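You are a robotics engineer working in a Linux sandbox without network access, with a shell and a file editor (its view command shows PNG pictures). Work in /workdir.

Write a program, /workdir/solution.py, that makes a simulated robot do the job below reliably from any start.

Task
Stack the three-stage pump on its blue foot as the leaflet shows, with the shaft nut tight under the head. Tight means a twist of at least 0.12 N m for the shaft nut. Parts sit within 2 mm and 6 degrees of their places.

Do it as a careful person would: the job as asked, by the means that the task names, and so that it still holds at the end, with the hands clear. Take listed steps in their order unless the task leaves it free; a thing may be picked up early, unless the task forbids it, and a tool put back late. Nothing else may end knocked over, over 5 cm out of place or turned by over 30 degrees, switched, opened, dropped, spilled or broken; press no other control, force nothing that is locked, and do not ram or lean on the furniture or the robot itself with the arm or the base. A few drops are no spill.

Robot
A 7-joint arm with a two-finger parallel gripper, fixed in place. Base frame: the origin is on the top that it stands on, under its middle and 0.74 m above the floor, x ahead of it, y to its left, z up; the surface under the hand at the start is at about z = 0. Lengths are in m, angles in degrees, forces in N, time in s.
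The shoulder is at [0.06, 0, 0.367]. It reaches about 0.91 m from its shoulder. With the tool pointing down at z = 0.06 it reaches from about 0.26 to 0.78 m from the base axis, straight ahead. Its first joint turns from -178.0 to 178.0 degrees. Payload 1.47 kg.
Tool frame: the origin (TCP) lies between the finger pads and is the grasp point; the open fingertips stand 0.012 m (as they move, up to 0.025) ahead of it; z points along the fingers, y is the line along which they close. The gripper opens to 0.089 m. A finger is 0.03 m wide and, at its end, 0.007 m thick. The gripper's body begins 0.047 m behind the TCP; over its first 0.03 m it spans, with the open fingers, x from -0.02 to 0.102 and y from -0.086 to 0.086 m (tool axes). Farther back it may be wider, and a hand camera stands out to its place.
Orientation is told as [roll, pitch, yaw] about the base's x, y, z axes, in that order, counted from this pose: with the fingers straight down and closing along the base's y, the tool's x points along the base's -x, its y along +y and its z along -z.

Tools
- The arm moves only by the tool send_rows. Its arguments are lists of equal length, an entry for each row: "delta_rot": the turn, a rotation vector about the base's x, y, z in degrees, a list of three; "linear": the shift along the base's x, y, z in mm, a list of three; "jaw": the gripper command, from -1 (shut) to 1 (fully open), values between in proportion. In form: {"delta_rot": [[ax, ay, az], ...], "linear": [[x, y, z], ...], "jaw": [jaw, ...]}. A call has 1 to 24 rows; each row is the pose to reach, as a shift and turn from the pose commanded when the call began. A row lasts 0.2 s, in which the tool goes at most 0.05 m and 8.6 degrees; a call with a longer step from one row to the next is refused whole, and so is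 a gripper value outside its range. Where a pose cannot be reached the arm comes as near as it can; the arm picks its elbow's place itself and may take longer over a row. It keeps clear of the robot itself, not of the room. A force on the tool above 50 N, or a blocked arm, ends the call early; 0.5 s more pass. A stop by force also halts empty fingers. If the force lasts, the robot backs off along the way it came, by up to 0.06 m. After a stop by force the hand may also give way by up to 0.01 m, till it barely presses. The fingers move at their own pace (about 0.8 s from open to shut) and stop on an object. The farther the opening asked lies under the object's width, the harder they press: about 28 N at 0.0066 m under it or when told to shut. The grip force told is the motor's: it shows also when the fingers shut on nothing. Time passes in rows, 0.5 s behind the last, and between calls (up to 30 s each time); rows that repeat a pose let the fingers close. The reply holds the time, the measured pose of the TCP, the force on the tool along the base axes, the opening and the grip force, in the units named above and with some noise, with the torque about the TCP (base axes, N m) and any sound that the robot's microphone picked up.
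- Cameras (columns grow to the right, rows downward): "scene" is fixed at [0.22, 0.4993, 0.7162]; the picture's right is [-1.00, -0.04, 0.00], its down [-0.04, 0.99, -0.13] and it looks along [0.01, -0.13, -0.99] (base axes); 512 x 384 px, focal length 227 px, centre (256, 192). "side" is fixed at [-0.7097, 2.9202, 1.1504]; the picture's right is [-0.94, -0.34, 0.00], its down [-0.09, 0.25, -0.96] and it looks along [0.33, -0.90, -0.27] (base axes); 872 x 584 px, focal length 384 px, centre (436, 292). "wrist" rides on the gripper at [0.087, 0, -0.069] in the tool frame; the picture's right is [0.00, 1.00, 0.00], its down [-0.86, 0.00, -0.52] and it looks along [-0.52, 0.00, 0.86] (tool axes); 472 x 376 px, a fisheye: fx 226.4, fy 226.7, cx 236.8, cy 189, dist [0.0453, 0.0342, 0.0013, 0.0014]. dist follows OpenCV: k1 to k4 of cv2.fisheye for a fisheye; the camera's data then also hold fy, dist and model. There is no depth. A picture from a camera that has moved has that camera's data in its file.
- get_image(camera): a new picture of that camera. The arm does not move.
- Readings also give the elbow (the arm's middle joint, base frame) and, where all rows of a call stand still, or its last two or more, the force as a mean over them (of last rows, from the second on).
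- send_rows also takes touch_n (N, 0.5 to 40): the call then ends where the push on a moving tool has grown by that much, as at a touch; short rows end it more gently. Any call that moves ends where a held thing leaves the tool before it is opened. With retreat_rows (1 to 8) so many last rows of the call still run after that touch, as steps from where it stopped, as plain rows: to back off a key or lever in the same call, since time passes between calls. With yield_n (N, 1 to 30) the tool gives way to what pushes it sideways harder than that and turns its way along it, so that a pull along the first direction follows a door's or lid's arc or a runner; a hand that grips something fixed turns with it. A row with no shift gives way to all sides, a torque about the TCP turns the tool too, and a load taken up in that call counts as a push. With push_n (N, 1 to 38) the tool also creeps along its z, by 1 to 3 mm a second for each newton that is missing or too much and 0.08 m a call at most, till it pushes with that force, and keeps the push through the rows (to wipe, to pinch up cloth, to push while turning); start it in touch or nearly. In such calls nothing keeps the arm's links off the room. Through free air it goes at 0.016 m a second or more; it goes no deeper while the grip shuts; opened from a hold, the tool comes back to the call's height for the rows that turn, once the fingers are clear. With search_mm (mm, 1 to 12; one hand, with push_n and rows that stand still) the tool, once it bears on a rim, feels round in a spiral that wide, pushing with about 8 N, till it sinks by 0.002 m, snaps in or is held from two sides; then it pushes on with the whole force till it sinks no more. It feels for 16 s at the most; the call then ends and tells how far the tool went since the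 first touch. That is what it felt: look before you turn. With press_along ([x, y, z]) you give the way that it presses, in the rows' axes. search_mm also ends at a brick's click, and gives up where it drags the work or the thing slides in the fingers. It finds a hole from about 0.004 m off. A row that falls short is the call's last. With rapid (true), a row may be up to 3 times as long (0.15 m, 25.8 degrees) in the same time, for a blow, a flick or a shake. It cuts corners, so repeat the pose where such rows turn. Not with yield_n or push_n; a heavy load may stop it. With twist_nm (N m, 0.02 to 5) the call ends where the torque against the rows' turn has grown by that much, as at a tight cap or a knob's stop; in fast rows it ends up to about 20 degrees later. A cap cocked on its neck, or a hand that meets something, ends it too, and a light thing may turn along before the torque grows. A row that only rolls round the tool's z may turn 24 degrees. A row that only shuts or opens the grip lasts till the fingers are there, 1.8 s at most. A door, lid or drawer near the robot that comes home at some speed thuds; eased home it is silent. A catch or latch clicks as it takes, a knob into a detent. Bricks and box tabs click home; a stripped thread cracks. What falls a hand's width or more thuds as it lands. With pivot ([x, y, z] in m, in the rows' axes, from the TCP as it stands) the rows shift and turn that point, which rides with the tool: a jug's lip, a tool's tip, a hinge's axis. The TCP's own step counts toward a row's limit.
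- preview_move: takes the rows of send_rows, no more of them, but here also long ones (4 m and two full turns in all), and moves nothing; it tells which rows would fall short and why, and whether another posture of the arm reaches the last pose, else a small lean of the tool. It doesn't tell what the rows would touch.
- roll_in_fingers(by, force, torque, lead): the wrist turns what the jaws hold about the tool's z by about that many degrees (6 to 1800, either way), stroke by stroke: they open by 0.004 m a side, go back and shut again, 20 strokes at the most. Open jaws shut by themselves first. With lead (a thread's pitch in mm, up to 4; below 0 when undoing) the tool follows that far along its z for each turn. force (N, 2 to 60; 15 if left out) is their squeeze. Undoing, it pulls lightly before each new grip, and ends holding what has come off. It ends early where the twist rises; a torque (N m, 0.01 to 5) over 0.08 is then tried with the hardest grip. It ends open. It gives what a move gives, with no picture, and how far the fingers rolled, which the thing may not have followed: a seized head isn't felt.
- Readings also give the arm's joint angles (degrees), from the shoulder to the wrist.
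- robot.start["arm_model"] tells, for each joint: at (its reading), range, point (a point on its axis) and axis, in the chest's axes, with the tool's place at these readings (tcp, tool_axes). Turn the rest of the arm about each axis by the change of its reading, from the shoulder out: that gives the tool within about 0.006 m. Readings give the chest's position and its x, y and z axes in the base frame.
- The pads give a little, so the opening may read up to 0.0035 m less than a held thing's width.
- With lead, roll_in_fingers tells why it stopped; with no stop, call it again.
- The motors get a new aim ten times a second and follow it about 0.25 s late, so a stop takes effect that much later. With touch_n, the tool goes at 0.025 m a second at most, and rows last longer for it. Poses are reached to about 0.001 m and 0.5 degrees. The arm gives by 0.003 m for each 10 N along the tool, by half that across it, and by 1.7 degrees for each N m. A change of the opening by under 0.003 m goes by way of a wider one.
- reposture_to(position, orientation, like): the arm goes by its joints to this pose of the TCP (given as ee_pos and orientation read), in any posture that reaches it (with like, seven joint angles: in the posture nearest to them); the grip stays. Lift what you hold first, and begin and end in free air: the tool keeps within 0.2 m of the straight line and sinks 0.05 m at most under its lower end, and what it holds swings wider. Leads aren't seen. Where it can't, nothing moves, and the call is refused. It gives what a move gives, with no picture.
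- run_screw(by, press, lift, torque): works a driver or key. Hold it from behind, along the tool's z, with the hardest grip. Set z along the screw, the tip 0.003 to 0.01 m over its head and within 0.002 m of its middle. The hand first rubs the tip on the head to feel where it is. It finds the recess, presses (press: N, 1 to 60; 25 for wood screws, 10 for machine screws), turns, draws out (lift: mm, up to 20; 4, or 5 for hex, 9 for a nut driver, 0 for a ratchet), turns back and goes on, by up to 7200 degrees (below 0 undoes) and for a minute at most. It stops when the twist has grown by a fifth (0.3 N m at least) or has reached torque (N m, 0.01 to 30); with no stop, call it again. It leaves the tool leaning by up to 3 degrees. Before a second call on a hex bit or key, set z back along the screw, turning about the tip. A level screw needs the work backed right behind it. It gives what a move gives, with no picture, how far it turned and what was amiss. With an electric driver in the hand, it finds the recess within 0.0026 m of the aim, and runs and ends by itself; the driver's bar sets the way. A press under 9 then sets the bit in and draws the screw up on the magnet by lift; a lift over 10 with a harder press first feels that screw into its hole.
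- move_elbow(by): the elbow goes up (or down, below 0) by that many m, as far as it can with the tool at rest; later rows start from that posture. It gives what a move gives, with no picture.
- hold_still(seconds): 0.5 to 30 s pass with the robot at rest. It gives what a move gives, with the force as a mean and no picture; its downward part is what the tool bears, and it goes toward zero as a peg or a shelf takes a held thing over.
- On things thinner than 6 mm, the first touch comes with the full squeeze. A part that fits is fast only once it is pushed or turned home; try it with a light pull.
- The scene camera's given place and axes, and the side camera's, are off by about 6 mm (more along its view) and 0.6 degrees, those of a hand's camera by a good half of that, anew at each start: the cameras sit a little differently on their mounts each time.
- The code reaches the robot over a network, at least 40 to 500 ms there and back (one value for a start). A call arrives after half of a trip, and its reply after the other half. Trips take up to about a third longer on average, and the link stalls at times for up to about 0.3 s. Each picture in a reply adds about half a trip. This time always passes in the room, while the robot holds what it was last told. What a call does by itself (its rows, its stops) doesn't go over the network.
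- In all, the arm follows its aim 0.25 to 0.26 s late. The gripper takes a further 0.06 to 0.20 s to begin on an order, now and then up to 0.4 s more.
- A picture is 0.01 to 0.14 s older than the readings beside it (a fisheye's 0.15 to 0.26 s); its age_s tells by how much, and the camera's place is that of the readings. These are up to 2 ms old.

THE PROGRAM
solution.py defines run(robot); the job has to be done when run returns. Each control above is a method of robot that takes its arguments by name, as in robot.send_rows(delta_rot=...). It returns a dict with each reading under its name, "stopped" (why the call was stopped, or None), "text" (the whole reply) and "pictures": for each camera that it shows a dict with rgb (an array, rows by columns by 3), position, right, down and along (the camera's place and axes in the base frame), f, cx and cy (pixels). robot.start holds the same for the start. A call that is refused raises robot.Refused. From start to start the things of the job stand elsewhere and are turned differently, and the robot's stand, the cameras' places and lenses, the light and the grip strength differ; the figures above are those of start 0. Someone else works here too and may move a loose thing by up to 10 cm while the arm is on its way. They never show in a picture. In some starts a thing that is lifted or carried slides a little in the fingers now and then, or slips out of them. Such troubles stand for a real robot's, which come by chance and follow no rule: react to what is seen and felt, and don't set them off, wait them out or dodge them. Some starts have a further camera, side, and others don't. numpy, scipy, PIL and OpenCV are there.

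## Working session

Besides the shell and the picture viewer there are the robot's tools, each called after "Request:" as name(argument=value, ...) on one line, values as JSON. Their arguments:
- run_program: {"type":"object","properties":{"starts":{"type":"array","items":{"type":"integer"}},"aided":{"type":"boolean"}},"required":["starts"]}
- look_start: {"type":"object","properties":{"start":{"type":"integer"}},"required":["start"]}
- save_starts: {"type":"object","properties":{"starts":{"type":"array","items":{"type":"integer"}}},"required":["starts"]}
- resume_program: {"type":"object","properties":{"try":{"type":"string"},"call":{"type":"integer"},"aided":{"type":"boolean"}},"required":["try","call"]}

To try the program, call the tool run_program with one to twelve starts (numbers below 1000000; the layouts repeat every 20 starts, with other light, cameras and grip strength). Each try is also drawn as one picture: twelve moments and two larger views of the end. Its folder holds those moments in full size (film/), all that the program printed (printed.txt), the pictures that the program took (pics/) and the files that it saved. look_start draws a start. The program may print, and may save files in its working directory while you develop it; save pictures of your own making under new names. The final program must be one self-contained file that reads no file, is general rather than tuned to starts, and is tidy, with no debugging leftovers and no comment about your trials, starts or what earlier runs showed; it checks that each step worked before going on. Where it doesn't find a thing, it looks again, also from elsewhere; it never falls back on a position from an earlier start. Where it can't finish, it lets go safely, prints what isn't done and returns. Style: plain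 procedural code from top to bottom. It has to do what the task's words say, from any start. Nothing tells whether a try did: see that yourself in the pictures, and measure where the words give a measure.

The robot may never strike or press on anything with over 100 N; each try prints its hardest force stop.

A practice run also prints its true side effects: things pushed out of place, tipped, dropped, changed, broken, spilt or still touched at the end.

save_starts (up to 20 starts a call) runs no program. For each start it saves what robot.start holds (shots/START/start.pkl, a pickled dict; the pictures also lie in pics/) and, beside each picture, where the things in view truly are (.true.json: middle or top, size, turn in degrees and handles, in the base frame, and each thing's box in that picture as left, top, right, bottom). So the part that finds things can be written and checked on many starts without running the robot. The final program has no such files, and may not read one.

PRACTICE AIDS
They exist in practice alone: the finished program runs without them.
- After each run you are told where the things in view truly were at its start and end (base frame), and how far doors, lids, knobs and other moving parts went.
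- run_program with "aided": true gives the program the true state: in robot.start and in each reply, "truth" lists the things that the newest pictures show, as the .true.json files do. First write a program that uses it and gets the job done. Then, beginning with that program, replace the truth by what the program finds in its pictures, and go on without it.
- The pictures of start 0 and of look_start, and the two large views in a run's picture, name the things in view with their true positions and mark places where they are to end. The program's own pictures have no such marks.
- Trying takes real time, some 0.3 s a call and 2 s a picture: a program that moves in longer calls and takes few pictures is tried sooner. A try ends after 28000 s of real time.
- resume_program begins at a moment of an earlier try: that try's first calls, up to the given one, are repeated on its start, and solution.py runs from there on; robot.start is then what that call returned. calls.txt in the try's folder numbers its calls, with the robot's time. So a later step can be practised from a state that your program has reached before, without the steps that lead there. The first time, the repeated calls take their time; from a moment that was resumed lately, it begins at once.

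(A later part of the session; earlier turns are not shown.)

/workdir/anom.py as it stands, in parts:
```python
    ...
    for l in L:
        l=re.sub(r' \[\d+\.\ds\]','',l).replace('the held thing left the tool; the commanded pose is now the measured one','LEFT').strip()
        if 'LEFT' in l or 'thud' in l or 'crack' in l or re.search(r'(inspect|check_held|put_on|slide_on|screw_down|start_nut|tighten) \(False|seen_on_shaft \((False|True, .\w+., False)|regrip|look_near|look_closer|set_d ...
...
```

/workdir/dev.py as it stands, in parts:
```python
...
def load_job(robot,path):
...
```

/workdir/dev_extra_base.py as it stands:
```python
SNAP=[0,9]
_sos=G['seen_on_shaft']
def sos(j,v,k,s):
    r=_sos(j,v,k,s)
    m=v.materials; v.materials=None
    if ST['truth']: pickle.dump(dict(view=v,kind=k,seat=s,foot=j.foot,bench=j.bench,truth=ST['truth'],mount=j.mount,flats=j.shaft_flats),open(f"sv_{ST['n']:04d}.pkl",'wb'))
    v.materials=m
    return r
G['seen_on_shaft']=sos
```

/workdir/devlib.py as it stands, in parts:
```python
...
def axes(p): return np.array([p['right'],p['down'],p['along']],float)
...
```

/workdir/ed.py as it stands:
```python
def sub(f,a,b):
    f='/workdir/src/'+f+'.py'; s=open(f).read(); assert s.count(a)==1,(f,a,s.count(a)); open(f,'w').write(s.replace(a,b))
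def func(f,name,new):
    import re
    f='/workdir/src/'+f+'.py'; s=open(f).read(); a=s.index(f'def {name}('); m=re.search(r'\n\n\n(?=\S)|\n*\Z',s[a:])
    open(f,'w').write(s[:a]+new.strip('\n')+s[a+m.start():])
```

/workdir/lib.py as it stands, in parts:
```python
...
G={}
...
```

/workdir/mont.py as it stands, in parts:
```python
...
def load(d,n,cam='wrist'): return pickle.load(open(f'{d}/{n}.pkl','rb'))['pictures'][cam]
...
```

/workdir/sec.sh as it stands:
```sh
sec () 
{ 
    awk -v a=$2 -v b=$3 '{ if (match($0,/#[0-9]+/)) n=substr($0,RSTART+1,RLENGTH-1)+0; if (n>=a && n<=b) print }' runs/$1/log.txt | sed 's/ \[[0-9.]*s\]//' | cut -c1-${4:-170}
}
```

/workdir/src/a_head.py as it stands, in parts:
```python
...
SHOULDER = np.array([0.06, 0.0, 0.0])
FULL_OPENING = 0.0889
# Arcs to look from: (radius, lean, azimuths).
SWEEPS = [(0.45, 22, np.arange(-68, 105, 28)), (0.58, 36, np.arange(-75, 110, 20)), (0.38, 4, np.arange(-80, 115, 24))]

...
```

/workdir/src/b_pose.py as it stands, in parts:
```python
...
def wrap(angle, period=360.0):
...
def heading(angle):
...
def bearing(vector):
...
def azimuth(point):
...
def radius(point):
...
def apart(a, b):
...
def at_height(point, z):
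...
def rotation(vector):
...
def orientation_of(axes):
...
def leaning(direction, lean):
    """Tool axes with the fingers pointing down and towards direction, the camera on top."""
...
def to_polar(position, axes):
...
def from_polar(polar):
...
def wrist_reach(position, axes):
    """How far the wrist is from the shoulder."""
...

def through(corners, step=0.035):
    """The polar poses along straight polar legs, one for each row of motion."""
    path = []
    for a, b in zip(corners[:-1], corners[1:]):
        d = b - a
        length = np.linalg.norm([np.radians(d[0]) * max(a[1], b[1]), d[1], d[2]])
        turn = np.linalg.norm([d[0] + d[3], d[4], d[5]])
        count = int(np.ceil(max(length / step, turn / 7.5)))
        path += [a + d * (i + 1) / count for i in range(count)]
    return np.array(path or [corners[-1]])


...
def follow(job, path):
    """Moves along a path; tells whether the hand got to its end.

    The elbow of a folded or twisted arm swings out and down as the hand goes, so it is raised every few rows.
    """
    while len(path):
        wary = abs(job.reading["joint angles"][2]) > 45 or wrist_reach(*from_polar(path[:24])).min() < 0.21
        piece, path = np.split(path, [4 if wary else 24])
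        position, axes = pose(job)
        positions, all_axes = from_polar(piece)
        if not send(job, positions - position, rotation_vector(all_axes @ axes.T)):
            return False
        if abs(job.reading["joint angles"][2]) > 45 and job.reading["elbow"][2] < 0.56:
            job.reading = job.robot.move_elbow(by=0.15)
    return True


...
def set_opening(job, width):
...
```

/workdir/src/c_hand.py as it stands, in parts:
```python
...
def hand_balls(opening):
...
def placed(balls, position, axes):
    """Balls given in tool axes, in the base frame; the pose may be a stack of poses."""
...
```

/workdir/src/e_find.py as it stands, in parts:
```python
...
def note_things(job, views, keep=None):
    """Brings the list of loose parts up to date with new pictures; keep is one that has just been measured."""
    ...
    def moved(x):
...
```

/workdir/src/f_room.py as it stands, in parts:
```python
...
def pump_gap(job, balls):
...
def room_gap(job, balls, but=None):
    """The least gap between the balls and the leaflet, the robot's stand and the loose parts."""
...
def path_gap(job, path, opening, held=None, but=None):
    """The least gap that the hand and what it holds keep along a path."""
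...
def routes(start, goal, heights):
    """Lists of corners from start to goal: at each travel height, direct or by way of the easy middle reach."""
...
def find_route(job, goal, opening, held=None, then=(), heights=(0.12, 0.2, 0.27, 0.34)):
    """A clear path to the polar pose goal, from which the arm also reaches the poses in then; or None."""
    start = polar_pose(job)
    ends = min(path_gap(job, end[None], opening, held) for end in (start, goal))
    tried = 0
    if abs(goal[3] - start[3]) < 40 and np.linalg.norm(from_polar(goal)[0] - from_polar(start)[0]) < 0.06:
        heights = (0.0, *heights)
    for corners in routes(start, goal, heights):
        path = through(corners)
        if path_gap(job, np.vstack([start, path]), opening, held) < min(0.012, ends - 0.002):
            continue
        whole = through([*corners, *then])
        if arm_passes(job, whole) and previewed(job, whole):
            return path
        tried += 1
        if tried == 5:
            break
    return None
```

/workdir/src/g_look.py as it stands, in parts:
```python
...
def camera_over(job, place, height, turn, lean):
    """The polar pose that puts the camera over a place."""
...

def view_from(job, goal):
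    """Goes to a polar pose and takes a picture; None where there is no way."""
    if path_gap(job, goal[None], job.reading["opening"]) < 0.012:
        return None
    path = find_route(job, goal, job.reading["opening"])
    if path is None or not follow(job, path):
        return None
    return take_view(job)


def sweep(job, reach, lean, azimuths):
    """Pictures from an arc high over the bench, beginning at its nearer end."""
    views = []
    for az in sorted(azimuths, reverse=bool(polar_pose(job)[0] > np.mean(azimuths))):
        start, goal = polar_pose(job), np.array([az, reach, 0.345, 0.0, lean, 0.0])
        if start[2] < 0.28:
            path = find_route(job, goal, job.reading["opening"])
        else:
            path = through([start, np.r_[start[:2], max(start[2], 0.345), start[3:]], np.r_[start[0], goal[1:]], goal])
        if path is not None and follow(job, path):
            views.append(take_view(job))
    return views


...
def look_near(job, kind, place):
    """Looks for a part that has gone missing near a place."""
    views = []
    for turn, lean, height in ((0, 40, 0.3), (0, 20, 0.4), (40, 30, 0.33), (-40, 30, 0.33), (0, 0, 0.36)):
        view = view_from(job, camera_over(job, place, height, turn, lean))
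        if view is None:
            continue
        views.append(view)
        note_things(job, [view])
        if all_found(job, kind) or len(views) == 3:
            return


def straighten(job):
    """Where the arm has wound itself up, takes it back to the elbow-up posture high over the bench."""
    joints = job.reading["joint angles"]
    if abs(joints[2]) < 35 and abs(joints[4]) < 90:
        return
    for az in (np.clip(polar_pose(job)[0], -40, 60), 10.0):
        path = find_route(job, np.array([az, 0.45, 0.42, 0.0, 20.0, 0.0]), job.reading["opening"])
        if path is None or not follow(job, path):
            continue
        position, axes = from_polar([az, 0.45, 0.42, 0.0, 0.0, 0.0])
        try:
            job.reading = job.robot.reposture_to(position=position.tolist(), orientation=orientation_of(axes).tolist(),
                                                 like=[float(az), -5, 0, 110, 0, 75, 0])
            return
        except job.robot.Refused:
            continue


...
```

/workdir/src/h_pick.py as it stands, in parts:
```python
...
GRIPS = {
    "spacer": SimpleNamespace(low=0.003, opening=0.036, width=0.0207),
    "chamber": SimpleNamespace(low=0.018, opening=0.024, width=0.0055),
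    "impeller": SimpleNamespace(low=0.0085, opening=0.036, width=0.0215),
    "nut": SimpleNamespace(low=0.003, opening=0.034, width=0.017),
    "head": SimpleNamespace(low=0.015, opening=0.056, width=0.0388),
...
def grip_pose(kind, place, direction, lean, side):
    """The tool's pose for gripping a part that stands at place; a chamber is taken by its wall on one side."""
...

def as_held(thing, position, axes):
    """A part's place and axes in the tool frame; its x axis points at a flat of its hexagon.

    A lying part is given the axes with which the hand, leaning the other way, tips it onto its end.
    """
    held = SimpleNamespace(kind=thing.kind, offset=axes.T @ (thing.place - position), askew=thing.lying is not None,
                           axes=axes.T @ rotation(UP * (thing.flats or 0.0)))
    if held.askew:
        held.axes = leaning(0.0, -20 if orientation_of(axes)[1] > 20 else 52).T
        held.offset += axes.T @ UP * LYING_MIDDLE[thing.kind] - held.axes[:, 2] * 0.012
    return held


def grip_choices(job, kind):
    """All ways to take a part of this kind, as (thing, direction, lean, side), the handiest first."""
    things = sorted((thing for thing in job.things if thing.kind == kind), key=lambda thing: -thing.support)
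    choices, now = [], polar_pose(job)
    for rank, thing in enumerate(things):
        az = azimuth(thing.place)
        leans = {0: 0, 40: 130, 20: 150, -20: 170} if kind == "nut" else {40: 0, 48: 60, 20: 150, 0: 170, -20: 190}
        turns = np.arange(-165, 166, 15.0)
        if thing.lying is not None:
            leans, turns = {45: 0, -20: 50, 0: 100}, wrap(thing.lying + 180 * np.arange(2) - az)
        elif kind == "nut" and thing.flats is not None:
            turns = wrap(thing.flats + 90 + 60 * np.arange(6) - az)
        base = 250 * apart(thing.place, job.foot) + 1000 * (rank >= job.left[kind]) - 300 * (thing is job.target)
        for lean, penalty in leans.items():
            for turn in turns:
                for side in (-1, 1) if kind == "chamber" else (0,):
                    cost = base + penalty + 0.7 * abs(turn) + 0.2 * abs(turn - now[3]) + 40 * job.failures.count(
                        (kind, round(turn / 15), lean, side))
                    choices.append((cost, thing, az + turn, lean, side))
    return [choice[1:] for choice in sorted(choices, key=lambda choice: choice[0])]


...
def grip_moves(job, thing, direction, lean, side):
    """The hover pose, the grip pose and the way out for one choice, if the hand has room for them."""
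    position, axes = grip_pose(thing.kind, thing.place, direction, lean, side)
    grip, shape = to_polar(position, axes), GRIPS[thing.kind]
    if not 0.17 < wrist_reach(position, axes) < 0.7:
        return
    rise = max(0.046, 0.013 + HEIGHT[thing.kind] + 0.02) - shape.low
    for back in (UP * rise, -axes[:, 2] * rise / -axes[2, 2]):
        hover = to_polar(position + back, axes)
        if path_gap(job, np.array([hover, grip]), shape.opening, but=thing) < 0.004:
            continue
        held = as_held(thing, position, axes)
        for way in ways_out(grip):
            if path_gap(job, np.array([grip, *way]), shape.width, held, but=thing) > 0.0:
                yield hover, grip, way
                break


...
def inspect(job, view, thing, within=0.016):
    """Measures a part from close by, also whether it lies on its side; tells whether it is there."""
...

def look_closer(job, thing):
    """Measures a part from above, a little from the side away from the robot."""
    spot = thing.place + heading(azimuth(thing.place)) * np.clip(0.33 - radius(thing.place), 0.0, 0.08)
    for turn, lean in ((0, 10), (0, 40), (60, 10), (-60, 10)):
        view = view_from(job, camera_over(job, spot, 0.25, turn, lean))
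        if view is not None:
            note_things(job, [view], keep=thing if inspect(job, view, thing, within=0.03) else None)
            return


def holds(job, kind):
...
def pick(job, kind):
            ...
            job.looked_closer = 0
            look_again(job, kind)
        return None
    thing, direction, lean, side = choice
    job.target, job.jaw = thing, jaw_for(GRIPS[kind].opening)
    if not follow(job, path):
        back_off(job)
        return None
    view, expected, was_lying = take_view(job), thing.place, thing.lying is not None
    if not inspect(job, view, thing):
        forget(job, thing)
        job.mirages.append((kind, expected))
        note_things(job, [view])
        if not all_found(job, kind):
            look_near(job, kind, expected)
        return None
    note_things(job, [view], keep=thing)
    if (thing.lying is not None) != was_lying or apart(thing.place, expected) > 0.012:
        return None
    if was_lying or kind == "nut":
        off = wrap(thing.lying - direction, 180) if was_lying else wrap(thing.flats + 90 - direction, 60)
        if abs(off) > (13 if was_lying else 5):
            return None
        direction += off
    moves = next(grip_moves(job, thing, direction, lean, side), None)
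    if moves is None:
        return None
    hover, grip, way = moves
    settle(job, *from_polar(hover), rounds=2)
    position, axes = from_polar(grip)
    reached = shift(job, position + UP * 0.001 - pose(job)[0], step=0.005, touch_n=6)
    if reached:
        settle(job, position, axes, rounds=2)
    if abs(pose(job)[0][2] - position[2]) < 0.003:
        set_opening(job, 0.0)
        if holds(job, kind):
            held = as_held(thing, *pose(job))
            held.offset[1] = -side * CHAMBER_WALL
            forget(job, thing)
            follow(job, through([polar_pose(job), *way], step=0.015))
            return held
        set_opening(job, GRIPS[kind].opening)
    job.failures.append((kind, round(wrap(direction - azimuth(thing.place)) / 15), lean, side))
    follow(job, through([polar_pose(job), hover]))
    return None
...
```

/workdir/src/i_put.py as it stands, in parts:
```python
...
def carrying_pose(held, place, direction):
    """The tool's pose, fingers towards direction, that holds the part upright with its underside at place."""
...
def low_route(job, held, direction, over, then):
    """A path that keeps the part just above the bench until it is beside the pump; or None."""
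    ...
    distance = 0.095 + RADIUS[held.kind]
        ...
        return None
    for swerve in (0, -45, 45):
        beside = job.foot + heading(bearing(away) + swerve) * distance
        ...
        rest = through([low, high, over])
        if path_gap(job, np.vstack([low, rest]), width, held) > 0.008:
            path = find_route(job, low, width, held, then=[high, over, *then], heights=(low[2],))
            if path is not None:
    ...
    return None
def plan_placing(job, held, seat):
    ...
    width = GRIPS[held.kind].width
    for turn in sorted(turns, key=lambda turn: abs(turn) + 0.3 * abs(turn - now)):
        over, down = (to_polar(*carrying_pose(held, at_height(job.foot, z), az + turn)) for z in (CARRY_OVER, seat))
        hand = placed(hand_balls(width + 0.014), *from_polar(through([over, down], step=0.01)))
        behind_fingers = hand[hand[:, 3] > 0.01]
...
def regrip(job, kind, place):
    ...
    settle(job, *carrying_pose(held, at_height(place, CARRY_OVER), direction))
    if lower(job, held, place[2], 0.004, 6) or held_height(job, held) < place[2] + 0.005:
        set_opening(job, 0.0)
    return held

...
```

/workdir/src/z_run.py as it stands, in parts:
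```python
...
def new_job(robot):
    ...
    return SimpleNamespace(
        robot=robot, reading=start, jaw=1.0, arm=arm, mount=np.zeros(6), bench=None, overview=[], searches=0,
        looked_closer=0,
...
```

```bash
cd /workdir; grep -c "blocked" runs/0*/log.txt | grep -v ":0" | tr '\n' ' '; echo; ls runs/0*/log.txt | wc -l; grep -h "blocked" runs/0*/log.txt | sed 's/; the commanded pose is now the measured one//' | cut -c1-130 | awk '{print}' | head -30; cat > dev_extra.py <<'EOF'
exec(open('/workdir/dev_extra_base.py').read())
def RUN(robot):
    r=robot.start; print({k:v for k,v in r.items() if k not in('pictures','truth','arm_model','text')}); print(r['text'][:900])
    robot.get_image(camera='scene')
    try: robot.get_image(camera='side')
    except Exception as e: print(e)
EOF
```

```text
runs/020_start11/log.txt:2 runs/022_start219/log.txt:1 runs/033_start401/log.txt:4 runs/036_start418/log.txt:3 runs/036_start424/log.txt:1 
84
    #430 row 3: the arm was blocked (arm near the robot's body) [] [438.5, -32.8, 184.7] [-0.4, 0.7, -0.2] 0.0543
    #432 row 1: the arm was blocked (arm near the robot's body) [] [438.2, -32.6, 184.4] [0.0, -0.9, -0.1] 0.0543
    #115 row 3: the arm was blocked (arm near the robot's body) [] [301.5, -270.1, 181.1] [0.3, 0.7, 0.6] 0.0216
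    #342 row 4: the arm was blocked (arm near the robot's body) [] [323.5, 92.1, 80.9] [-0.3, -0.5, -1.2] 0.0219
    #344 row 1: the arm was blocked (arm near the robot's body) [] [323.9, 92.0, 80.7] [-0.6, -0.5, -1.3] 0.0219
    #346 row 1: the arm was blocked (arm near the robot's body) [] [324.0, 92.0, 80.5] [0.0, -0.2, -1.2] 0.0219
    #347 row 2: the arm was blocked (arm near the robot's body) [] [324.1, 92.0, 80.4] [-0.2, 0.2, -1.5] 0.0219
    #198 row 3: the arm was blocked (arm near the robot's body) [] [182.5, 309.1, 162.4] [-0.4, 0.3, -0.5] 0.0238
    #201 row 4: the arm was blocked (arm near the robot's body) [] [154.7, 339.5, 181.9] [0.1, 0.3, 0.5] 0.0238
    #204 row 4: the arm was blocked (arm near the robot's body) [] [124.7, 364.5, 192.0] [-0.4, 0.8, -0.2] 0.0238
    #183 row 3: the arm was blocked (arm near the robot's body) [] [358.1, 235.9, 171.2] [0.9, -0.4, 0.1] 0.0237
```

Request:
resume_program(try="036_start418", call=198)

```text
start 418: the program ran to its end; ended at 283 s after 2 calls; force stops 0; side effects: none; picture: runs/037_start418/film.png
truly, at the start (base frame, m): shaft spacer middle [0.14, 0.226, 0.008], turned -153.0 degrees; stage chamber middle [0.268, 0.41, 0.019], turned 69.0 degrees; stage impeller middle [0.454, 0.37, 0.008], turned 109.0 degrees; shaft spacer middle [0.386, 0.098, 0.008], turned -70.0 degrees; stage chamber middle [0.074, 0.416, 0.019], turned 2.0 degrees; stage impeller middle [0.597, 0.357, 0.008], turned -33.0 degrees; shaft spacer middle [0.709, 0.381, 0.008], turned 71.0 degrees; stage chamber middle [-0.088, 0.367, 0.019], turned 135.0 degrees; stage impeller middle [0.556, 0.068, 0.008], turned -146.0 degrees; pump head middle [0.686, 0.111, 0.019], turned 116.0 degrees; shaft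 nut middle [0.491, 0.196, 0.008], turned 127.0 degrees; leaflet middle [0.342, 0.589, 0.133], turned 2.0 degrees
truly, at the end (base frame, m): shaft spacer middle [0.14, 0.226, 0.008], turned -153.0 degrees; stage chamber middle [0.335, 0.28, 0.047], turned 51.0 degrees; stage impeller middle [0.335, 0.28, 0.047], turned 59.0 degrees; stage chamber middle [0.074, 0.416, 0.019], turned 2.0 degrees; stage impeller middle [0.597, 0.357, 0.008], turned -33.0 degrees; shaft spacer middle [0.335, 0.279, 0.063], turned 89.0 degrees; stage chamber middle [-0.088, 0.367, 0.019], turned 135.0 degrees; stage impeller middle [0.556, 0.068, 0.008], turned -146.0 degrees; pump head middle [0.686, 0.111, 0.019], turned 116.0 degrees; shaft nut middle [0.491, 0.196, 0.008], turned 127.0 degrees; leaflet middle [0.342, 0.589, 0.133], turned 2.0 degrees
{'stopped': "stopped in row 3: the arm was blocked (arm near the robot's body); the commanded pose is now the measured one", 'time_s': 282.7, 'ee_pos': [0.1823, 0.3089, 0.1622], 'orientation': [-0.1, 27.9, -115.3], 'contact_force': [0.0, 0.0, -0.1], 'moment': [0.0, -0.01, -0.02], 'opening': 0.0242, 'grasp_force': 0.0, 'joint angles': [36.2, -10.7, 28.2, 177.1, -17.6, -16.4, 18.7], 'elbow': [0.0401, 0.0124, 0.6643], "joints allow a turn about the tool's z of": [240.0, -70.0], 'chest position': [-0.0001, -0.0, 0.367], 'chest axes': [[1.0, 0.0, 0.0], [0.0, 1.0, 0.0], [0.0, 0.0, 1.0]], 'stops so far': 1, 'stopped in row 3': "the arm was blocked (arm near the robot's body); the commanded pose is now the measured one"}
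time_s: 282.7
ee_pos: [0.1823, 0.3089, 0.1622]
orientation: [-0.1, 27.9, -115.3]
contact_force: [0.0, 0.0, -0.1]
moment: [0.0, -0.01, -0.02]
opening: 0.0242
grasp_force: 0.0
joint angles: [36.2, -10.7, 28.2, 177.1, -17.6, -16.4, 18.7]
elbow: [0.0401, 0.0124, 0.6643]
joints allow a turn about the tool's z of: [240.0, -70.0]
chest position: [-0.0001, -0.0, 0.367]
chest axes: [[1.0, 0.0, 0.0], [0.0, 1.0, 0.0], [0.0, 0.0, 1.0]]
stops so far: 1
stopped in row 3: the arm was blocked (arm near the robot's body); the commanded pose is now the measured one
calls 0 previews 0
```

```bash
cd /workdir; cat > /tmp/e6.py <<'EOF'
from ed import *
func('b_pose','wrist_reach','''def wrist_reach(position, axes):
    """How far the wrist joint, which stands 0.076 m aside of the tool's axis, is from the shoulder."""
    away = at_height(SHOULDER, 0.367) - position
    along = (away * axes[..., 2]).sum(-1)
    return np.hypot(along + 0.247, np.sqrt(np.maximum((away ** 2).sum(-1) - along ** 2, 0)) - 0.076)
''')
EOF
python3 /tmp/e6.py; cat > dev_extra.py <<'EOF'
exec(open('/workdir/dev_extra_base.py').read())
def RUN(robot):
    j=load_job(robot,'/workdir/runs/033_start417/snap_0.pkl'); j.things=[]
    def go(goal,tag):
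        ok=G['follow'](j,G['through']([G['polar_pose'](j),np.array(goal,float)]))
        if tag: print(tag,ok,'reach %.3f'%G['wrist_reach'](*G['from_polar'](goal)),np.round(j.reading['joint angles']).astype(int).tolist(),j.reading['elbow'][2],flush=True)
    az=30
    for turn in (0,15,30,45,60,-45):
        go([az,0.5,0.35,0,20,0],'')
        p,A=G['from_polar']([az,0.45,0.42,0,0,0]); j.reading=robot.reposture_to(position=p.tolist(),orientation=G['orientation_of'](A).tolist(),like=[az,-5,0,110,0,75,0])
        go([az,0.55,0.2,0,40,0],''); go([az,0.5,0.1,0,40,0],'')
        go([az,0.5,0.185,turn,40,0],'turn %d far'%turn); go([az,0.365,0.185,turn,40,0],'   over'); go([az,0.365,0.1,turn,40,0],'   down'); go([az,0.365,0.2,turn,40,0],'   up')
        go([az,0.5,0.2,turn,40,0],''); go([az,0.5,0.1,0,40,0],'   back')
EOF
grep SNAP runs/033_start417/log.txt
```

```text
SNAP 0 call 50
SNAP 9 call 360
```

Request:
resume_program(try="033_start417", call=50)

```text
start 417: the program ran to its end; ended at 187 s after 63 calls; force stops 0; side effects: none; picture: runs/038_start417/film.png
truly, at the start (base frame, m): shaft spacer middle [0.303, -0.127, 0.008], turned -134.0 degrees; stage chamber middle [0.361, 0.113, 0.019], turned 14.0 degrees; stage impeller middle [0.597, -0.034, 0.008], turned 177.0 degrees; shaft spacer middle [0.37, -0.194, 0.008], turned 85.0 degrees; stage chamber middle [0.239, 0.322, 0.019], turned 114.0 degrees; stage impeller middle [0.225, -0.188, 0.008], turned -93.0 degrees; shaft spacer middle [0.267, 0.012, 0.008], turned -111.0 degrees; stage chamber middle [0.225, 0.167, 0.019], turned -45.0 degrees; stage impeller middle [0.707, -0.105, 0.008], turned 67.0 degrees; pump head middle [0.749, -0.265, 0.019], turned -52.0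 degrees; shaft nut middle [0.531, -0.085, 0.008], turned -93.0 degrees
truly, at the end (base frame, m): stage chamber middle [0.361, 0.113, 0.019], turned 14.0 degrees; stage impeller middle [0.597, -0.034, 0.008], turned 177.0 degrees; stage chamber middle [0.239, 0.322, 0.019], turned 114.0 degrees; stage impeller middle [0.225, -0.188, 0.008], turned -93.0 degrees; stage chamber middle [0.225, 0.167, 0.019], turned -45.0 degrees; stage impeller middle [0.707, -0.105, 0.008], turned 67.0 degrees; pump head middle [0.749, -0.265, 0.019], turned -52.0 degrees; shaft nut middle [0.531, -0.085, 0.008], turned -93.0 degrees; leaflet middle [0.682, 0.16, 0.133], turned -44.0 degrees; leaflet middle [0.853, 0.38, 0.133], turned 135.0 degrees
turn 0 far True reach 0.286 [29, 14, 1, 151, 0, -25, 0] 0.6377
   over True reach 0.154 [28, -2, 1, 178, 0, -36, 0] 0.6636
   down True reach 0.195 [28, 32, 2, 169, 0, -61, -1] 0.5913
   up True reach 0.150 [28, -7, 2, 177, 0, -31, 0] 0.667
   back True reach 0.310 [30, 34, 0, 146, 0, -40, 0] 0.5819
turn 15 far True reach 0.291 [2, 17, 16, 148, -36, -24, 9] 0.6311
   over True reach 0.158 [-3, 2, 11, 173, -41, -36, 5] 0.6561
   down True reach 0.194 [5, 32, 10, 168, -19, -56, -17] 0.5854
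   up True reach 0.155 [-6, -4, 12, 172, -50, -32, 14] 0.6634
   back True reach 0.310 [31, 34, -2, 146, -3, -40, 2] 0.5792
turn 30 far True reach 0.306 [-18, 26, 27, 132, -92, -21, 42] 0.6095
   over True reach 0.174 [-25, 8, 22, 163, -75, -34, 14] 0.6514
   down True reach 0.200 [-14, 31, 15, 164, -42, -43, -24] 0.5902
   up True reach 0.173 [-29, 4, 25, 161, -82, -34, 22] 0.6539
   back True reach 0.310 [28, 33, 2, 147, 1, -40, -1] 0.5849
turn 45 far True reach 0.332 [-10, 32, 19, 116, -121, -33, 59] 0.5914
   over True reach 0.203 [-31, 16, 26, 149, -106, -34, 29] 0.6349
   down True reach 0.221 [-34, 36, 26, 154, -73, -27, -17] 0.5773
   up True reach 0.203 [-36, 15, 30, 147, -110, -35, 35] 0.6413
   back True reach 0.310 [-2, 29, 28, 129, -161, 16, 147] 0.6023
turn 60 far True reach 0.367 [1, 39, 8, 103, -128, -47, 57] 0.5645
   over True reach 0.241 [-16, 22, 13, 135, -123, -42, 36] 0.618
   down True reach 0.253 [-22, 38, 16, 136, -113, -33, 16] 0.5665
   up True reach 0.242 [-14, 19, 11, 135, -124, -45, 39] 0.6252
   back True reach 0.310 [25, 33, 6, 146, 3, -40, -4] 0.5833
turn -45 far True reach 0.332 [66, 31, -14, 116, 118, -34, -57] 0.5915
   over True reach 0.203 [83, 16, -17, 149, 104, -36, -27] 0.6363
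   down True reach 0.221 [86, 34, -19, 153, 75, -31, 12] 0.5834
   up True reach 0.203 [86, 12, -20, 148, 108, -38, -33] 0.6418
   back True reach 0.310 [26, 33, 4, 147, 3, -40, -4] 0.5848
calls 107 previews 0
```

```bash
cd /workdir; cat > /tmp/e7.py <<'EOF'
from ed import *
sub('a_head','FULL_OPENING = 0.0889\n','FULL_OPENING = 0.0889\nFOLDED = 0.18  # with the wrist nearer to the shoulder than this, the forearm comes close to the robot\'s body\n')
sub('b_pose','''def through(corners''','''def cramp(polar):
    """By how much the arm is folded too far in the worst of these polar poses."""
    return max(FOLDED - np.min(wrist_reach(*from_polar(polar))), 0.0)


def through(corners''')
sub('b_pose','wrist_reach(*from_polar(path[:24])).min() < 0.21','cramp(path[:24]) > 0')
sub('h_pick','''    if not 0.17 < wrist_reach(position, axes) < 0.7:
''','''    if not 0.12 < wrist_reach(position, axes) < 0.65:
''')
sub('h_pick','''                    choices.append((cost, thing, az + turn, lean, side))
''','''                    lifted = grip_pose(kind, thing.place + UP * 0.05, az + turn, lean, side)
                    cost += 4000 * max(FOLDED - wrist_reach(*lifted), 0.0)
                    choices.append((cost, thing, az + turn, lean, side))
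''')
sub('f_room','''    for corners in routes(start, goal, heights):
''','''    for corners in sorted(routes(start, goal, heights), key=lambda corners: cramp(through(corners)) > cramped):
''')
sub('f_room','''    tried = 0
''','''    cramped, tried = cramp([start, goal]) + 0.003, 0
''')
sub('g_look','''    if path_gap(job, goal[None], job.reading["opening"]) < 0.012:
''','''    if cramp(goal) > 0 or path_gap(job, goal[None], job.reading["opening"]) < 0.012:
''')
sub('g_look','''        view = view_from(job, camera_over(job, place, height, turn, lean))
        if view is None:
            continue
        views.append(view)
        note_things''','''        view = view_from(job, camera_over(job, away_from_robot(place), height, turn, lean))
        if view is None:
            continue
        views.append(view)
        note_things''')
sub('g_look','''def view_from(''','''def away_from_robot(place):
    """The place itself, or a spot farther out to look from where it is close to the robot."""
    return place + heading(azimuth(place)) * np.clip(0.35 - radius(place), 0.0, 0.1)


def view_from(''')
func('h_pick','look_closer','''def look_closer(job, thing):
    """Measures a part from above."""
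    for turn, lean in ((0, 10), (0, 0), (0, 40), (60, 10), (-60, 10)):
        view = view_from(job, camera_over(job, away_from_robot(thing.place), 0.25, turn, lean))
        if view is not None:
            note_things(job, [view], keep=thing if inspect(job, view, thing, within=0.03) else None)
            return
''')
sub('i_put','''    for turn in sorted(turns, key=lambda turn: abs(turn) + 0.3 * abs(turn - now)):
        over, down = (to_polar(*carrying_pose(held, at_height(job.foot, z), az + turn)) for z in (CARRY_OVER, seat))
''','''    ways = [(turn, *(to_polar(*carrying_pose(held, at_height(job.foot, z), az + turn)) for z in (CARRY_OVER, seat)))
            for turn in turns]
    for turn, over, down in sorted(ways, key=lambda way: abs(way[0]) + 0.3 * abs(way[0] - now) + 3000 * cramp(way[1])):
''')
EOF
python3 /tmp/e7.py; cat t_plan.py | head -30; cat > /tmp/p426.py <<'EOF'
import glob,pickle,numpy as np
src=''.join(open(f).read() for f in sorted(glob.glob('/workdir/src/*.py'))); G={'__name__':'s'}; exec(src,G); globals().update({k:v for k,v in G.items() if k[0]!='_'})
j,n=pickle.load(open('/workdir/runs/036_start426/snap_noplan.pkl','rb'))
print([(t.kind,t.place.round(3),t.lying,t.doubt) for t in j.things],j.foot,j.foot_turn,j.stack_top)
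for c in grip_choices(j,'spacer'):
    th=c[0]; p,A=grip_pose('spacer',th.place,*c[1:]); b=placed(hand_balls(0.036),p,A)
    print(np.round(c[1:],0),'reach %.3f room %.3f pump %.3f'%(wrist_reach(p,A),room_gap(j,b,th),pump_gap(j,b)),len(list(grip_moves(j,*c))))
EOF
python3 /tmp/p426.py
```

```text
from lib import *
import sys
class Rob:
    Refused=KeyError
    def preview_move(s,**k): return {}
def loadsnap(p):
    j,n=pickle.load(open(p,'rb')); j.robot=Rob(); return j
def why(j,kind,n=12):
    for c in L.grip_choices(j,kind)[:n]:
        t,d,lean,side=c; m=list(L.grip_moves(j,*c)); s=f"{np.round(t.place[:2],3)} turn {L.wrap(d-L.azimuth(t.place)):.0f} lean {lean} side {side} moves {len(m)}"
        pos,ax=L.grip_pose(kind,t.place,d,lean,side); g=L.to_polar(pos,ax)
        s+=f" wrist {np.linalg.norm(pos-ax[:,2]*0.247-L.SHOULDER-L.UP*0.367):.2f}"
        hand=L.placed(L.hand_balls(L.GRIPS[kind].opening),pos,ax)
        s+=f" room {L.room_gap(j,hand,t):.3f} pump {L.pump_gap(j,hand):.3f}"
        for hover,grip,way in m[:1]:
            s+=f" arm {L.arm_passes(j,L.through([L.polar_pose(j),hover,grip]))} route {L.find_route(j,hover,L.GRIPS[kind].opening,then=[grip,*way]) is not None}"
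        print(s)
if __name__=='__main__':
    j=loadsnap(sys.argv[1]); print(j.reading['joint angles'],j.foot,[(t.kind,np.round(t.place[:2],3).tolist(),round(t.doubt,3)) for t in j.things]); why(j,sys.argv[2],int(sys.argv[3]))
[('head', array([ 0.627, -0.303,  0.   ]), None, np.float64(0.0033921096112849544)), ('impeller', array([ 0.754, -0.155,  0.   ]), None, np.float64(0.003647321494856476)), ('chamber', array([0.252, 0.146, 0.   ]), None, np.float64(0.006957671977748287)), ('spacer', array([0.477, 0.043, 0.   ]), np.float64(138.0), 0.001), ('nut', array([ 0.419, -0.138,  0.   ]), None, np.float64(0.008526994472552637))] [ 0.47064188 -0.07385195  0.        ] 44.96557081607838 0.098
[-42.  45.   0.] reach 0.300 room 0.073 pump 0.001 0
[-42. -20.   0.] reach 0.417 room 0.106 pump -0.001 0
[138.  45.   0.] reach 0.511 room 0.100 pump -0.015 0
[-42.   0.   0.] reach 0.355 room 0.106 pump -0.004 0
[138. -20.   0.] reach 0.313 room 0.071 pump 0.000 0
[138.   0.   0.] reach 0.355 room 0.106 pump -0.004 0
```

```bash
cd /workdir; cat > /tmp/e8.py <<'EOF'
from ed import *
import re
func('h_pick','as_held','''def as_held(thing, position, axes):
    """A part's place and axes in the tool frame; its x axis points at a flat of its hexagon.

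    A lying part that is gripped across its bore is given the axes with which the hand, leaning the other way,
    tips it onto its end. One that is gripped in any other way is only moved.
    """
    held = SimpleNamespace(kind=thing.kind, offset=axes.T @ (thing.place - position), askew=thing.lying is not None,
                           axes=axes.T @ rotation(UP * (thing.flats or 0.0)))
    if held.askew and abs(wrap(thing.lying + 90 - bearing(axes[:, 1]), 180)) < 7:
        held.axes = leaning(0.0, -20 if orientation_of(axes)[1] > 20 else 52).T
        held.offset += axes.T @ UP * LYING_MIDDLE[thing.kind] - held.axes[:, 2] * 0.012
    return held
''')
sub('h_pick','''wrap(thing.lying + 180 * np.arange(2) - az)''','''wrap(thing.lying + 15 * np.arange(24) - az)''')
sub('h_pick','''                    lifted = grip_pose''','''                    if thing.lying is not None and abs(wrap(thing.lying - az - turn, 180)) > 1:
                        cost += 350 + 3 * abs(wrap(thing.lying - az - turn, 90))
                    lifted = grip_pose''')
func('h_pick','holds','''def holds(job):
    return job.jaw == -1 and abs(job.reading["opening"] - job.width) < 0.0032 and job.reading["grasp_force"] > 5


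def shut_on(job, thing):
    """Shuts the fingers; tells whether they hold something as wide as the part."""
    set_opening(job, 0.0)
    job.width = GRIPS[thing.kind].width if thing.lying is None else np.clip(job.reading["opening"], 0.015, 0.026)
    return holds(job)
''')
sub('h_pick','''thing.place, thing.lying is not None
''','''thing.place, thing.lying
''')
sub('h_pick','''    if (thing.lying is not None) != was_lying or apart(thing.place, expected) > 0.012:
        return None
    if was_lying or kind == "nut":
        off = wrap(thing.lying - direction, 180) if was_lying else wrap(thing.flats + 90 - direction, 60)
        if abs(off) > (13 if was_lying else 5):
            return None
        direction += off
    moves = next(grip_moves(job, thing, direction, lean, side), None)
    if moves is None:
        return None
''','''    if (thing.lying is None) != (lay is None) or apart(thing.place, expected) > 0.012:
        return None
    if lay is not None or kind == "nut":
        off = wrap(thing.flats + 90 - direction, 60) if lay is None else wrap(thing.lying - lay, 180)
        if abs(off) > (5 if lay is None else 13):
            return None
        direction += off
    moves = next(grip_moves(job, thing, direction, lean, side), None)
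    if moves is None:
        return None
''')
sub('h_pick','view, expected, was_lying =','view, expected, lay =')
sub('h_pick','''        set_opening(job, 0.0)
        if holds(job, kind):
''','''        if shut_on(job, thing):
''')
sub('i_put','''< place[2] + 0.005:
        set_opening(job, 0.0)
''','''< place[2] + 0.005:
        shut_on(job, thing)
''')
sub('z_run','jaw=1.0,','jaw=1.0, width=0.0,')
for f in ('src/i_put.py','src/h_pick.py'):
    s=open(f).read(); s=re.sub(r'holds\(job, [\w."]+\)','holds(job)',s); open(f,'w').write(s)
EOF
python3 /tmp/e8.py; grep -n "holds(" src/*.py | wc -l; grep -n "holds(job," src/*.py; python3 /tmp/p426.py | awk '$NF>0' | head -8;  cat > dev_extra.py <<'EOF'
exec(open('/workdir/dev_extra_base.py').read())
def RUN(robot):
    j=load_job(robot,'/workdir/runs/036_start426/snap_noplan.pkl'); j.width=0
    G['fit_part'](j,'spacer',0.087)
EOF
```

```text
13
[('head', array([ 0.627, -0.303,  0.   ]), None, np.float64(0.0033921096112849544)), ('impeller', array([ 0.754, -0.155,  0.   ]), None, np.float64(0.003647321494856476)), ('chamber', array([0.252, 0.146, 0.   ]), None, np.float64(0.006957671977748287)), ('spacer', array([0.477, 0.043, 0.   ]), np.float64(138.0), 0.001), ('nut', array([ 0.419, -0.138,  0.   ]), None, np.float64(0.008526994472552637))] [ 0.47064188 -0.07385195  0.        ] 44.96557081607838 0.098
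[-57.  45.   0.] reach 0.334 room 0.093 pump 0.007 2
[-132.   45.    0.] reach 0.522 room 0.022 pump 0.009 2
[48.  0.  0.] reach 0.355 room 0.077 pump 0.007 2
[ 63. -20.   0.] reach 0.407 room 0.044 pump 0.010 2
[-117.   45.    0.] reach 0.492 room 0.029 pump 0.010 2
[-72.  45.   0.] reach 0.375 room 0.089 pump 0.009 2
[-132.  -20.    0.] reach 0.308 room 0.075 pump 0.005 2
```

Request:
resume_program(try="036_start426", call=312, aided=true)

```text
start 426: the program ran to its end; ended at 727 s after 85 calls; force stops 0; side effects: none; picture: runs/039_start426/film.png
truly, at the start (base frame, m): shaft spacer middle [0.447, 0.138, 0.008], turned 164.0 degrees; stage chamber middle [0.53, 0.085, 0.019], turned 141.0 degrees; stage impeller middle [0.48, -0.347, 0.008], turned -49.0 degrees; shaft spacer middle [0.418, 0.063, 0.008], turned -89.0 degrees; stage chamber middle [0.269, 0.126, 0.019], turned 120.0 degrees; stage impeller middle [0.755, -0.158, 0.008], turned 83.0 degrees; shaft spacer middle [0.653, -0.108, 0.008], turned 176.0 degrees; stage chamber middle [0.383, -0.224, 0.019], turned 108.0 degrees; stage impeller middle [0.579, -0.181, 0.008], turned -27.0 degrees; pump head middle [0.629, -0.299, 0.019], turned 145.0 degrees; shaft nut middle [0.322, 0.01, 0.008], turned 121.0 degrees; leaflet middle [0.692, 0.16, 0.133], turned -47.0 degrees
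truly, at the end (base frame, m): shaft spacer middle [0.47, -0.075, 0.095], turned -35.0 degrees; stage chamber middle [0.471, -0.074, 0.047], turned 119.0 degrees; stage impeller middle [0.47, -0.074, 0.079], turned -45.0 degrees; stage chamber middle [0.269, 0.126, 0.019], turned 120.0 degrees; stage impeller middle [0.755, -0.158, 0.008], turned 83.0 degrees; stage chamber middle [0.471, -0.074, 0.079], turned 134.0 degrees; pump head middle [0.629, -0.299, 0.019], turned 145.0 degrees; shaft nut middle [0.322, 0.01, 0.008], turned 121.0 degrees
calls 397 previews 14
```

```bash
cd /workdir; . ./sec.sh; F='settle\|reckoned\|low_route\|STACK\|pick None\|wriggle\|reposture\|elbow'; sec 039_start426 300 400 200 | grep -v "$F"
```

```text
#313 t587 plan_grip ('spacer', [476.6, 43.0], 'r', (0.42), 'turn', -63, (45, 0), 12)
#316 t592 inspect (True, 'spacer', [0.22, 0.56], (138.0), [476.5, 42.7], None, 'TRUE [476.0, 42.0, 11.0] yaw 49.0 tilt 90', [-6.3, 29.4, 30.1, 137.6, -90.0, 57.4, 156.7])
#322 t604 pick off [-16.5, 0.0, 28.4] centre [475.7, 43.2, 57.9] tiltvec [0.3, -0.4] flats 0.2 w 0.0209
    #324 row 5: the held thing left the tool; the commanded pose is now the measured one [] [447.2, 148.1, 81.0] [0.9, 0.4, 0.1] 0.0
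#324 t607 set_down (False, [])
#334 t621 look_near [('spa', 0.446, 0.099, 1.0), ([0.445, 0.099, 0.008], 0), ([0.47, -0.074, 0.063], 180)]
#335 t621 plan_grip ('spacer', [446.0, 98.5], 'r', (0.4), 'turn', 0, (40, 0), 8)
#339 t630 inspect (True, 'spacer', [0.53, 0.41], None, [445.4, 99.2], None, 'TRUE [445.0, 99.0, 8.0] yaw 9.0 tilt 0', [-160.5, -38.2, 174.9, 162.5, -2.2, -60.6, 4.3])
#346 t644 pick off [-14.9, 0.0, 29.3] centre [444.9, 99.8, 58.0] tiltvec [-0.2, 0.0] flats 59.9 w 0.021
#347 t644 plan_placing (0, 12)
    #349 row 4: the arm was blocked (arm near the robot's body); the commanded pose is now the measured one [] [449.3, 30.0, 162.0] [0.8, -0.3, -0.6] 0.021
#349 t648 put_on (False, [0.087])
    #351 stop  [('heard', 'thud')] [452.2, 122.1, 96.0] [0.3, 0.3, 0.2] 0.0
    #352 row 1: the held thing left the tool; the commanded pose is now the measured one [] [451.6, 122.3, 96.6] [-0.6, 0.8, -1.4] 0.0
#352 t652 set_down (False, [])
      pv row 2 (row 2: joint 3 at its end (1 is at the shoulder); short by 0.027 m and 4.0 degrees; another posture of the arm reaches the 
#365 t669 look_near [('spa', 0.464, 0.077, 1.0), ([0.464, 0.078, 0.008], 0), ([0.47, -0.074, 0.063], 180)]
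#370 t678 plan_grip ('spacer', [464.0, 76.7], 'r', (0.41), 'turn', 0, (40, 0), 11)
#373 t683 inspect (True, 'spacer', [0.52, 0.41], None, [463.8, 77.7], None, 'TRUE [464.0, 78.0, 8.0] yaw -14.0 tilt 0', [11.2, 36.8, -0.3, 160.9, -0.1, -57.4, 0.5])
#380 t696 pick off [-14.5, 0.0, 29.8] centre [463.5, 77.6, 57.7] tiltvec [0.4, -0.2] flats 59.5 w 0.0206
#381 t696 plan_placing (0, 10)
#384 t700 check_held (True, 0.9, 'off [-15.3, -0.4, 29.6] centre [471.9, -71.2, 152.1] tiltvec [2.3, -0.0] flats 38.3 w 0.0206', 'TRUE [472.0, -71.0, 153.0] yaw -36.0 tilt 0')
#388 t709 lower (True, 'for', 108.0, [-0.7, -0.6, 108.7])
#389 t711 lower (True, 'for', 96.0, [-0.6, -0.6, 96.3])
    #390 row 12: TOUCH [] [461.3, -73.7, 118.7] [-0.2, 1.1, 0.4] 0.0206
#390 t714 lower (False, 'for', 84.0, [-0.5, -0.7, 86.5])
#390 t714 slide_on (True, [0.087, (-10.195)])
#391 t716 put_on (True, [0.087])
#397 t726 seen_on_shaft (True, 'spacer', True, [0.75, 0.0], [0.0, 0.0, 0.0], 0, [([-0.6, -1.1, 0.0], 0, -35.0)])
#397 t726 fit_part (False, ['spacer', 0.087])
```

```bash
cd /workdir; . ./sec.sh; F='settle\|reckoned\|low_route\|STACK\|pick None\|wriggle'; sec 039_start426 324 370 170 | grep -v "$F"; sed -n '323,340p' runs/039_start426/calls.txt | tr '\n' ';'; head -3 runs/039_start426/calls.txt
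```

```text
    #324 row 5: the held thing left the tool; the commanded pose is now the measured one [] [447.2, 148.1, 81.0] [0.9, 0.4, 0.1] 0.0
#324 t607 set_down (False, [])
#334 t621 look_near [('spa', 0.446, 0.099, 1.0), ([0.445, 0.099, 0.008], 0), ([0.47, -0.074, 0.063], 180)]
#335 t621 plan_grip ('spacer', [446.0, 98.5], 'r', (0.4), 'turn', 0, (40, 0), 8)
    #337 elbow up [0.2688, 0.0723, 0.5637] [-160.6, -38.1, 175.0, 162.5, -2.0, -60.6, 4.1] None
#339 t630 inspect (True, 'spacer', [0.53, 0.41], None, [445.4, 99.2], None, 'TRUE [445.0, 99.0, 8.0] yaw 9.0 tilt 0', [-160.5, -38.2, 174.9, 162.5, -2.2, -60.6, 4.3])
    #346 elbow up [0.2566, 0.0908, 0.5698] [-151.4, -37.8, 166.1, 163.1, -5.0, -60.3, 10.4] None
#346 t644 pick off [-14.9, 0.0, 29.3] centre [444.9, 99.8, 58.0] tiltvec [-0.2, 0.0] flats 59.9 w 0.021
#347 t644 plan_placing (0, 12)
    #349 row 4: the arm was blocked (arm near the robot's body); the commanded pose is now the measured one [] [449.3, 30.0, 162.0] [0.8, -0.3, -0.6] 0.021
#349 t648 put_on (False, [0.087])
    #351 stop  [('heard', 'thud')] [452.2, 122.1, 96.0] [0.3, 0.3, 0.2] 0.0
    #352 row 1: the held thing left the tool; the commanded pose is now the measured one [] [451.6, 122.3, 96.6] [-0.6, 0.8, -1.4] 0.0
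#352 t652 set_down (False, [])
      pv row 2 (row 2: joint 3 at its end (1 is at the shoulder); short by 0.027 m and 4.0 degrees; another posture of the arm reaches the 
#365 t669 look_near [('spa', 0.464, 0.077, 1.0), ([0.464, 0.078, 0.008], 0), ([0.47, -0.074, 0.063], 180)]
    #369 reposture_to {'position': [0.4904592224875511, 0.13116728927370952, 0.42], 'orientation': [0.0, 0.0, -163.05324613842578], 'like': [16.94675386157423, -5, 0, 110
#370 t678 plan_grip ('spacer', [464.0, 76.7], 'r', (0.41), 'turn', 0, (40, 0), 11)
323 604.8 s preview_move;324 607.3 s send_rows;325 609.2 s send_rows;326 611.4 s send_rows;327 611.9 s preview_move;328 614.7 s send_rows;329 616.2 s hold_still;330 616.6 s get_image;331 617.7 s preview_move;332 619.7 s send_rows;333 621.2 s hold_still;334 621.7 s get_image;335 622.8 s preview_move;336 626.9 s send_rows;337 628.9 s move_elbow;338 630.5 s hold_still;339 630.9 s get_image;340 633.2 s send_rows;1 5.6 s send_rows
2 9.6 s send_rows
3 11.1 s hold_still
```

```bash
cd /workdir; cat > /tmp/e9.py <<'EOF'
from ed import *
sub('a_head','FOLDED = 0.18 ','FOLDED = 0.2 ')
sub('i_put','for swerve in (0, -45, 45):','for swerve in (0, -45, 45, -90, 90):')
sub('i_put','''        if path_gap(job, np.vstack([low, rest]), width, held) > 0.008:
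''','''        if cramp(rest) < cramp(over) + 0.01 and path_gap(job, np.vstack([low, rest]), width, held) > 0.008:
''')
sub('i_put','3000 * cramp(way[1])','2000 * cramp(way[1])')
sub('h_pick','cost += 4000 * max','cost += 3000 * max')
EOF
python3 /tmp/e9.py; cat > /tmp/v.py <<'EOF'
import glob,pickle,numpy as np
src=''.join(open(f).read() for f in sorted(glob.glob('/workdir/src/*.py'))); G={'__name__':'s'}; exec(src,G); globals().update({k:v for k,v in G.items() if k[0]!='_'})
j,n=pickle.load(open('/workdir/runs/036_start426/snap_noplan.pkl','rb'))
R=lambda g:'%.0f'%(1000*wrist_reach(*from_polar(g)))
for r in (0.25,0.3,0.35,0.375,0.4,0.43,0.46,0.5):
    f=np.array([0.06+r,0,0]); print('r',r)
    if r>0.34:
        print('  measure',[R(camera_over(j,f,h,t,l)) for t,l,h in ((0, 36, 0.29), (70, 30, 0.28), (35, 5, 0.27), (-35, 5, 0.27), (-70, 30, 0.28),(-110, 15, 0.29), (110, 15, 0.29), (0, 15, 0.31), (45, 30, 0.32), (-45, 30, 0.32))])
        for lean,h in ((np.interp(r,[0.33,0.55],[10,35]),0.29),(5,0.29),(15,0.33)):
            o=[]
            for t in (0,30,45,60,90):
                s=f-heading(t)*0.07; o.append(R(camera_over(j,s,h,t-azimuth(s),lean)))
            print('  seat',round(lean),h,o)
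    p=away_from_robot(f)
    print('  near',[R(camera_over(j,p,h,t,l)) for t,l,h in ((0, 40, 0.3), (0, 20, 0.4), (40, 30, 0.33), (0, 0, 0.36))],'closer',[R(camera_over(j,p,0.25,t,l)) for t,l in ((0, 10), (0, 0), (0, 40), (60, 10))])
EOF
python3 /tmp/v.py
```

```text
r 0.25
  near ['116', '199', '183', '254'] closer ['162', '198', '139', '236']
r 0.3
  near ['116', '199', '183', '254'] closer ['162', '198', '139', '236']
r 0.35
  measure ['117', '258', '209', '209', '258', '348', '348', '164', '193', '193']
  seat 12 0.29 ['105', '149', '193', '241', '335']
  seat 5 0.29 ['135', '169', '204', '245', '328']
  seat 15 0.33 ['121', '164', '207', '255', '350']
  near ['116', '199', '183', '254'] closer ['162', '198', '139', '236']
r 0.375
  measure ['141', '280', '232', '232', '280', '371', '371', '187', '215', '215']
  seat 15 0.29 ['115', '162', '208', '259', '359']
  seat 5 0.29 ['154', '189', '225', '266', '350']
  seat 15 0.33 ['138', '181', '225', '273', '370']
  near ['140', '217', '205', '273'] closer ['187', '221', '160', '260']
r 0.4
  measure ['166', '302', '256', '256', '302', '395', '395', '210', '237', '238']
  seat 18 0.29 ['128', '177', '225', '278', '383']
  seat 5 0.29 ['176', '210', '245', '287', '372']
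  seat 15 0.33 ['158', '200', '244', '293', '391']
  near ['164', '236', '227', '293'] closer ['211', '246', '182', '283']
r 0.43
  measure ['196', '329', '284', '284', '330', '423', '423', '239', '265', '265']
  seat 21 0.29 ['147', '196', '246', '302', '412']
  seat 5 0.29 ['202', '236', '271', '313', '399']
  seat 15 0.33 ['183', '225', '268', '317', '416']
  near ['194', '261', '255', '318'] closer ['241', '275', '209', '312']
r 0.46
  measure ['225', '357', '313', '313', '357', '452', '451', '267', '293', '293']
  seat 25 0.29 ['169', '218', '268', '326', '441']
  seat 5 0.29 ['230', '263', '298', '339', '426']
  seat 15 0.33 ['209', '250', '293', '342', '442']
  near ['223', '286', '283', '344'] closer ['271', '304', '236', '341']
r 0.5
  measure ['265', '395', '352', '352', '395', '490', '490', '306', '331', '331']
  seat 29 0.29 ['201', '248', '300', '359', '480']
  seat 5 0.29 ['267', '299', '334', '375', '463']
  seat 15 0.33 ['246', '285', '327', '376', '478']
  near ['263', '321', '320', '379'] closer ['311', '343', '274', '379']
```

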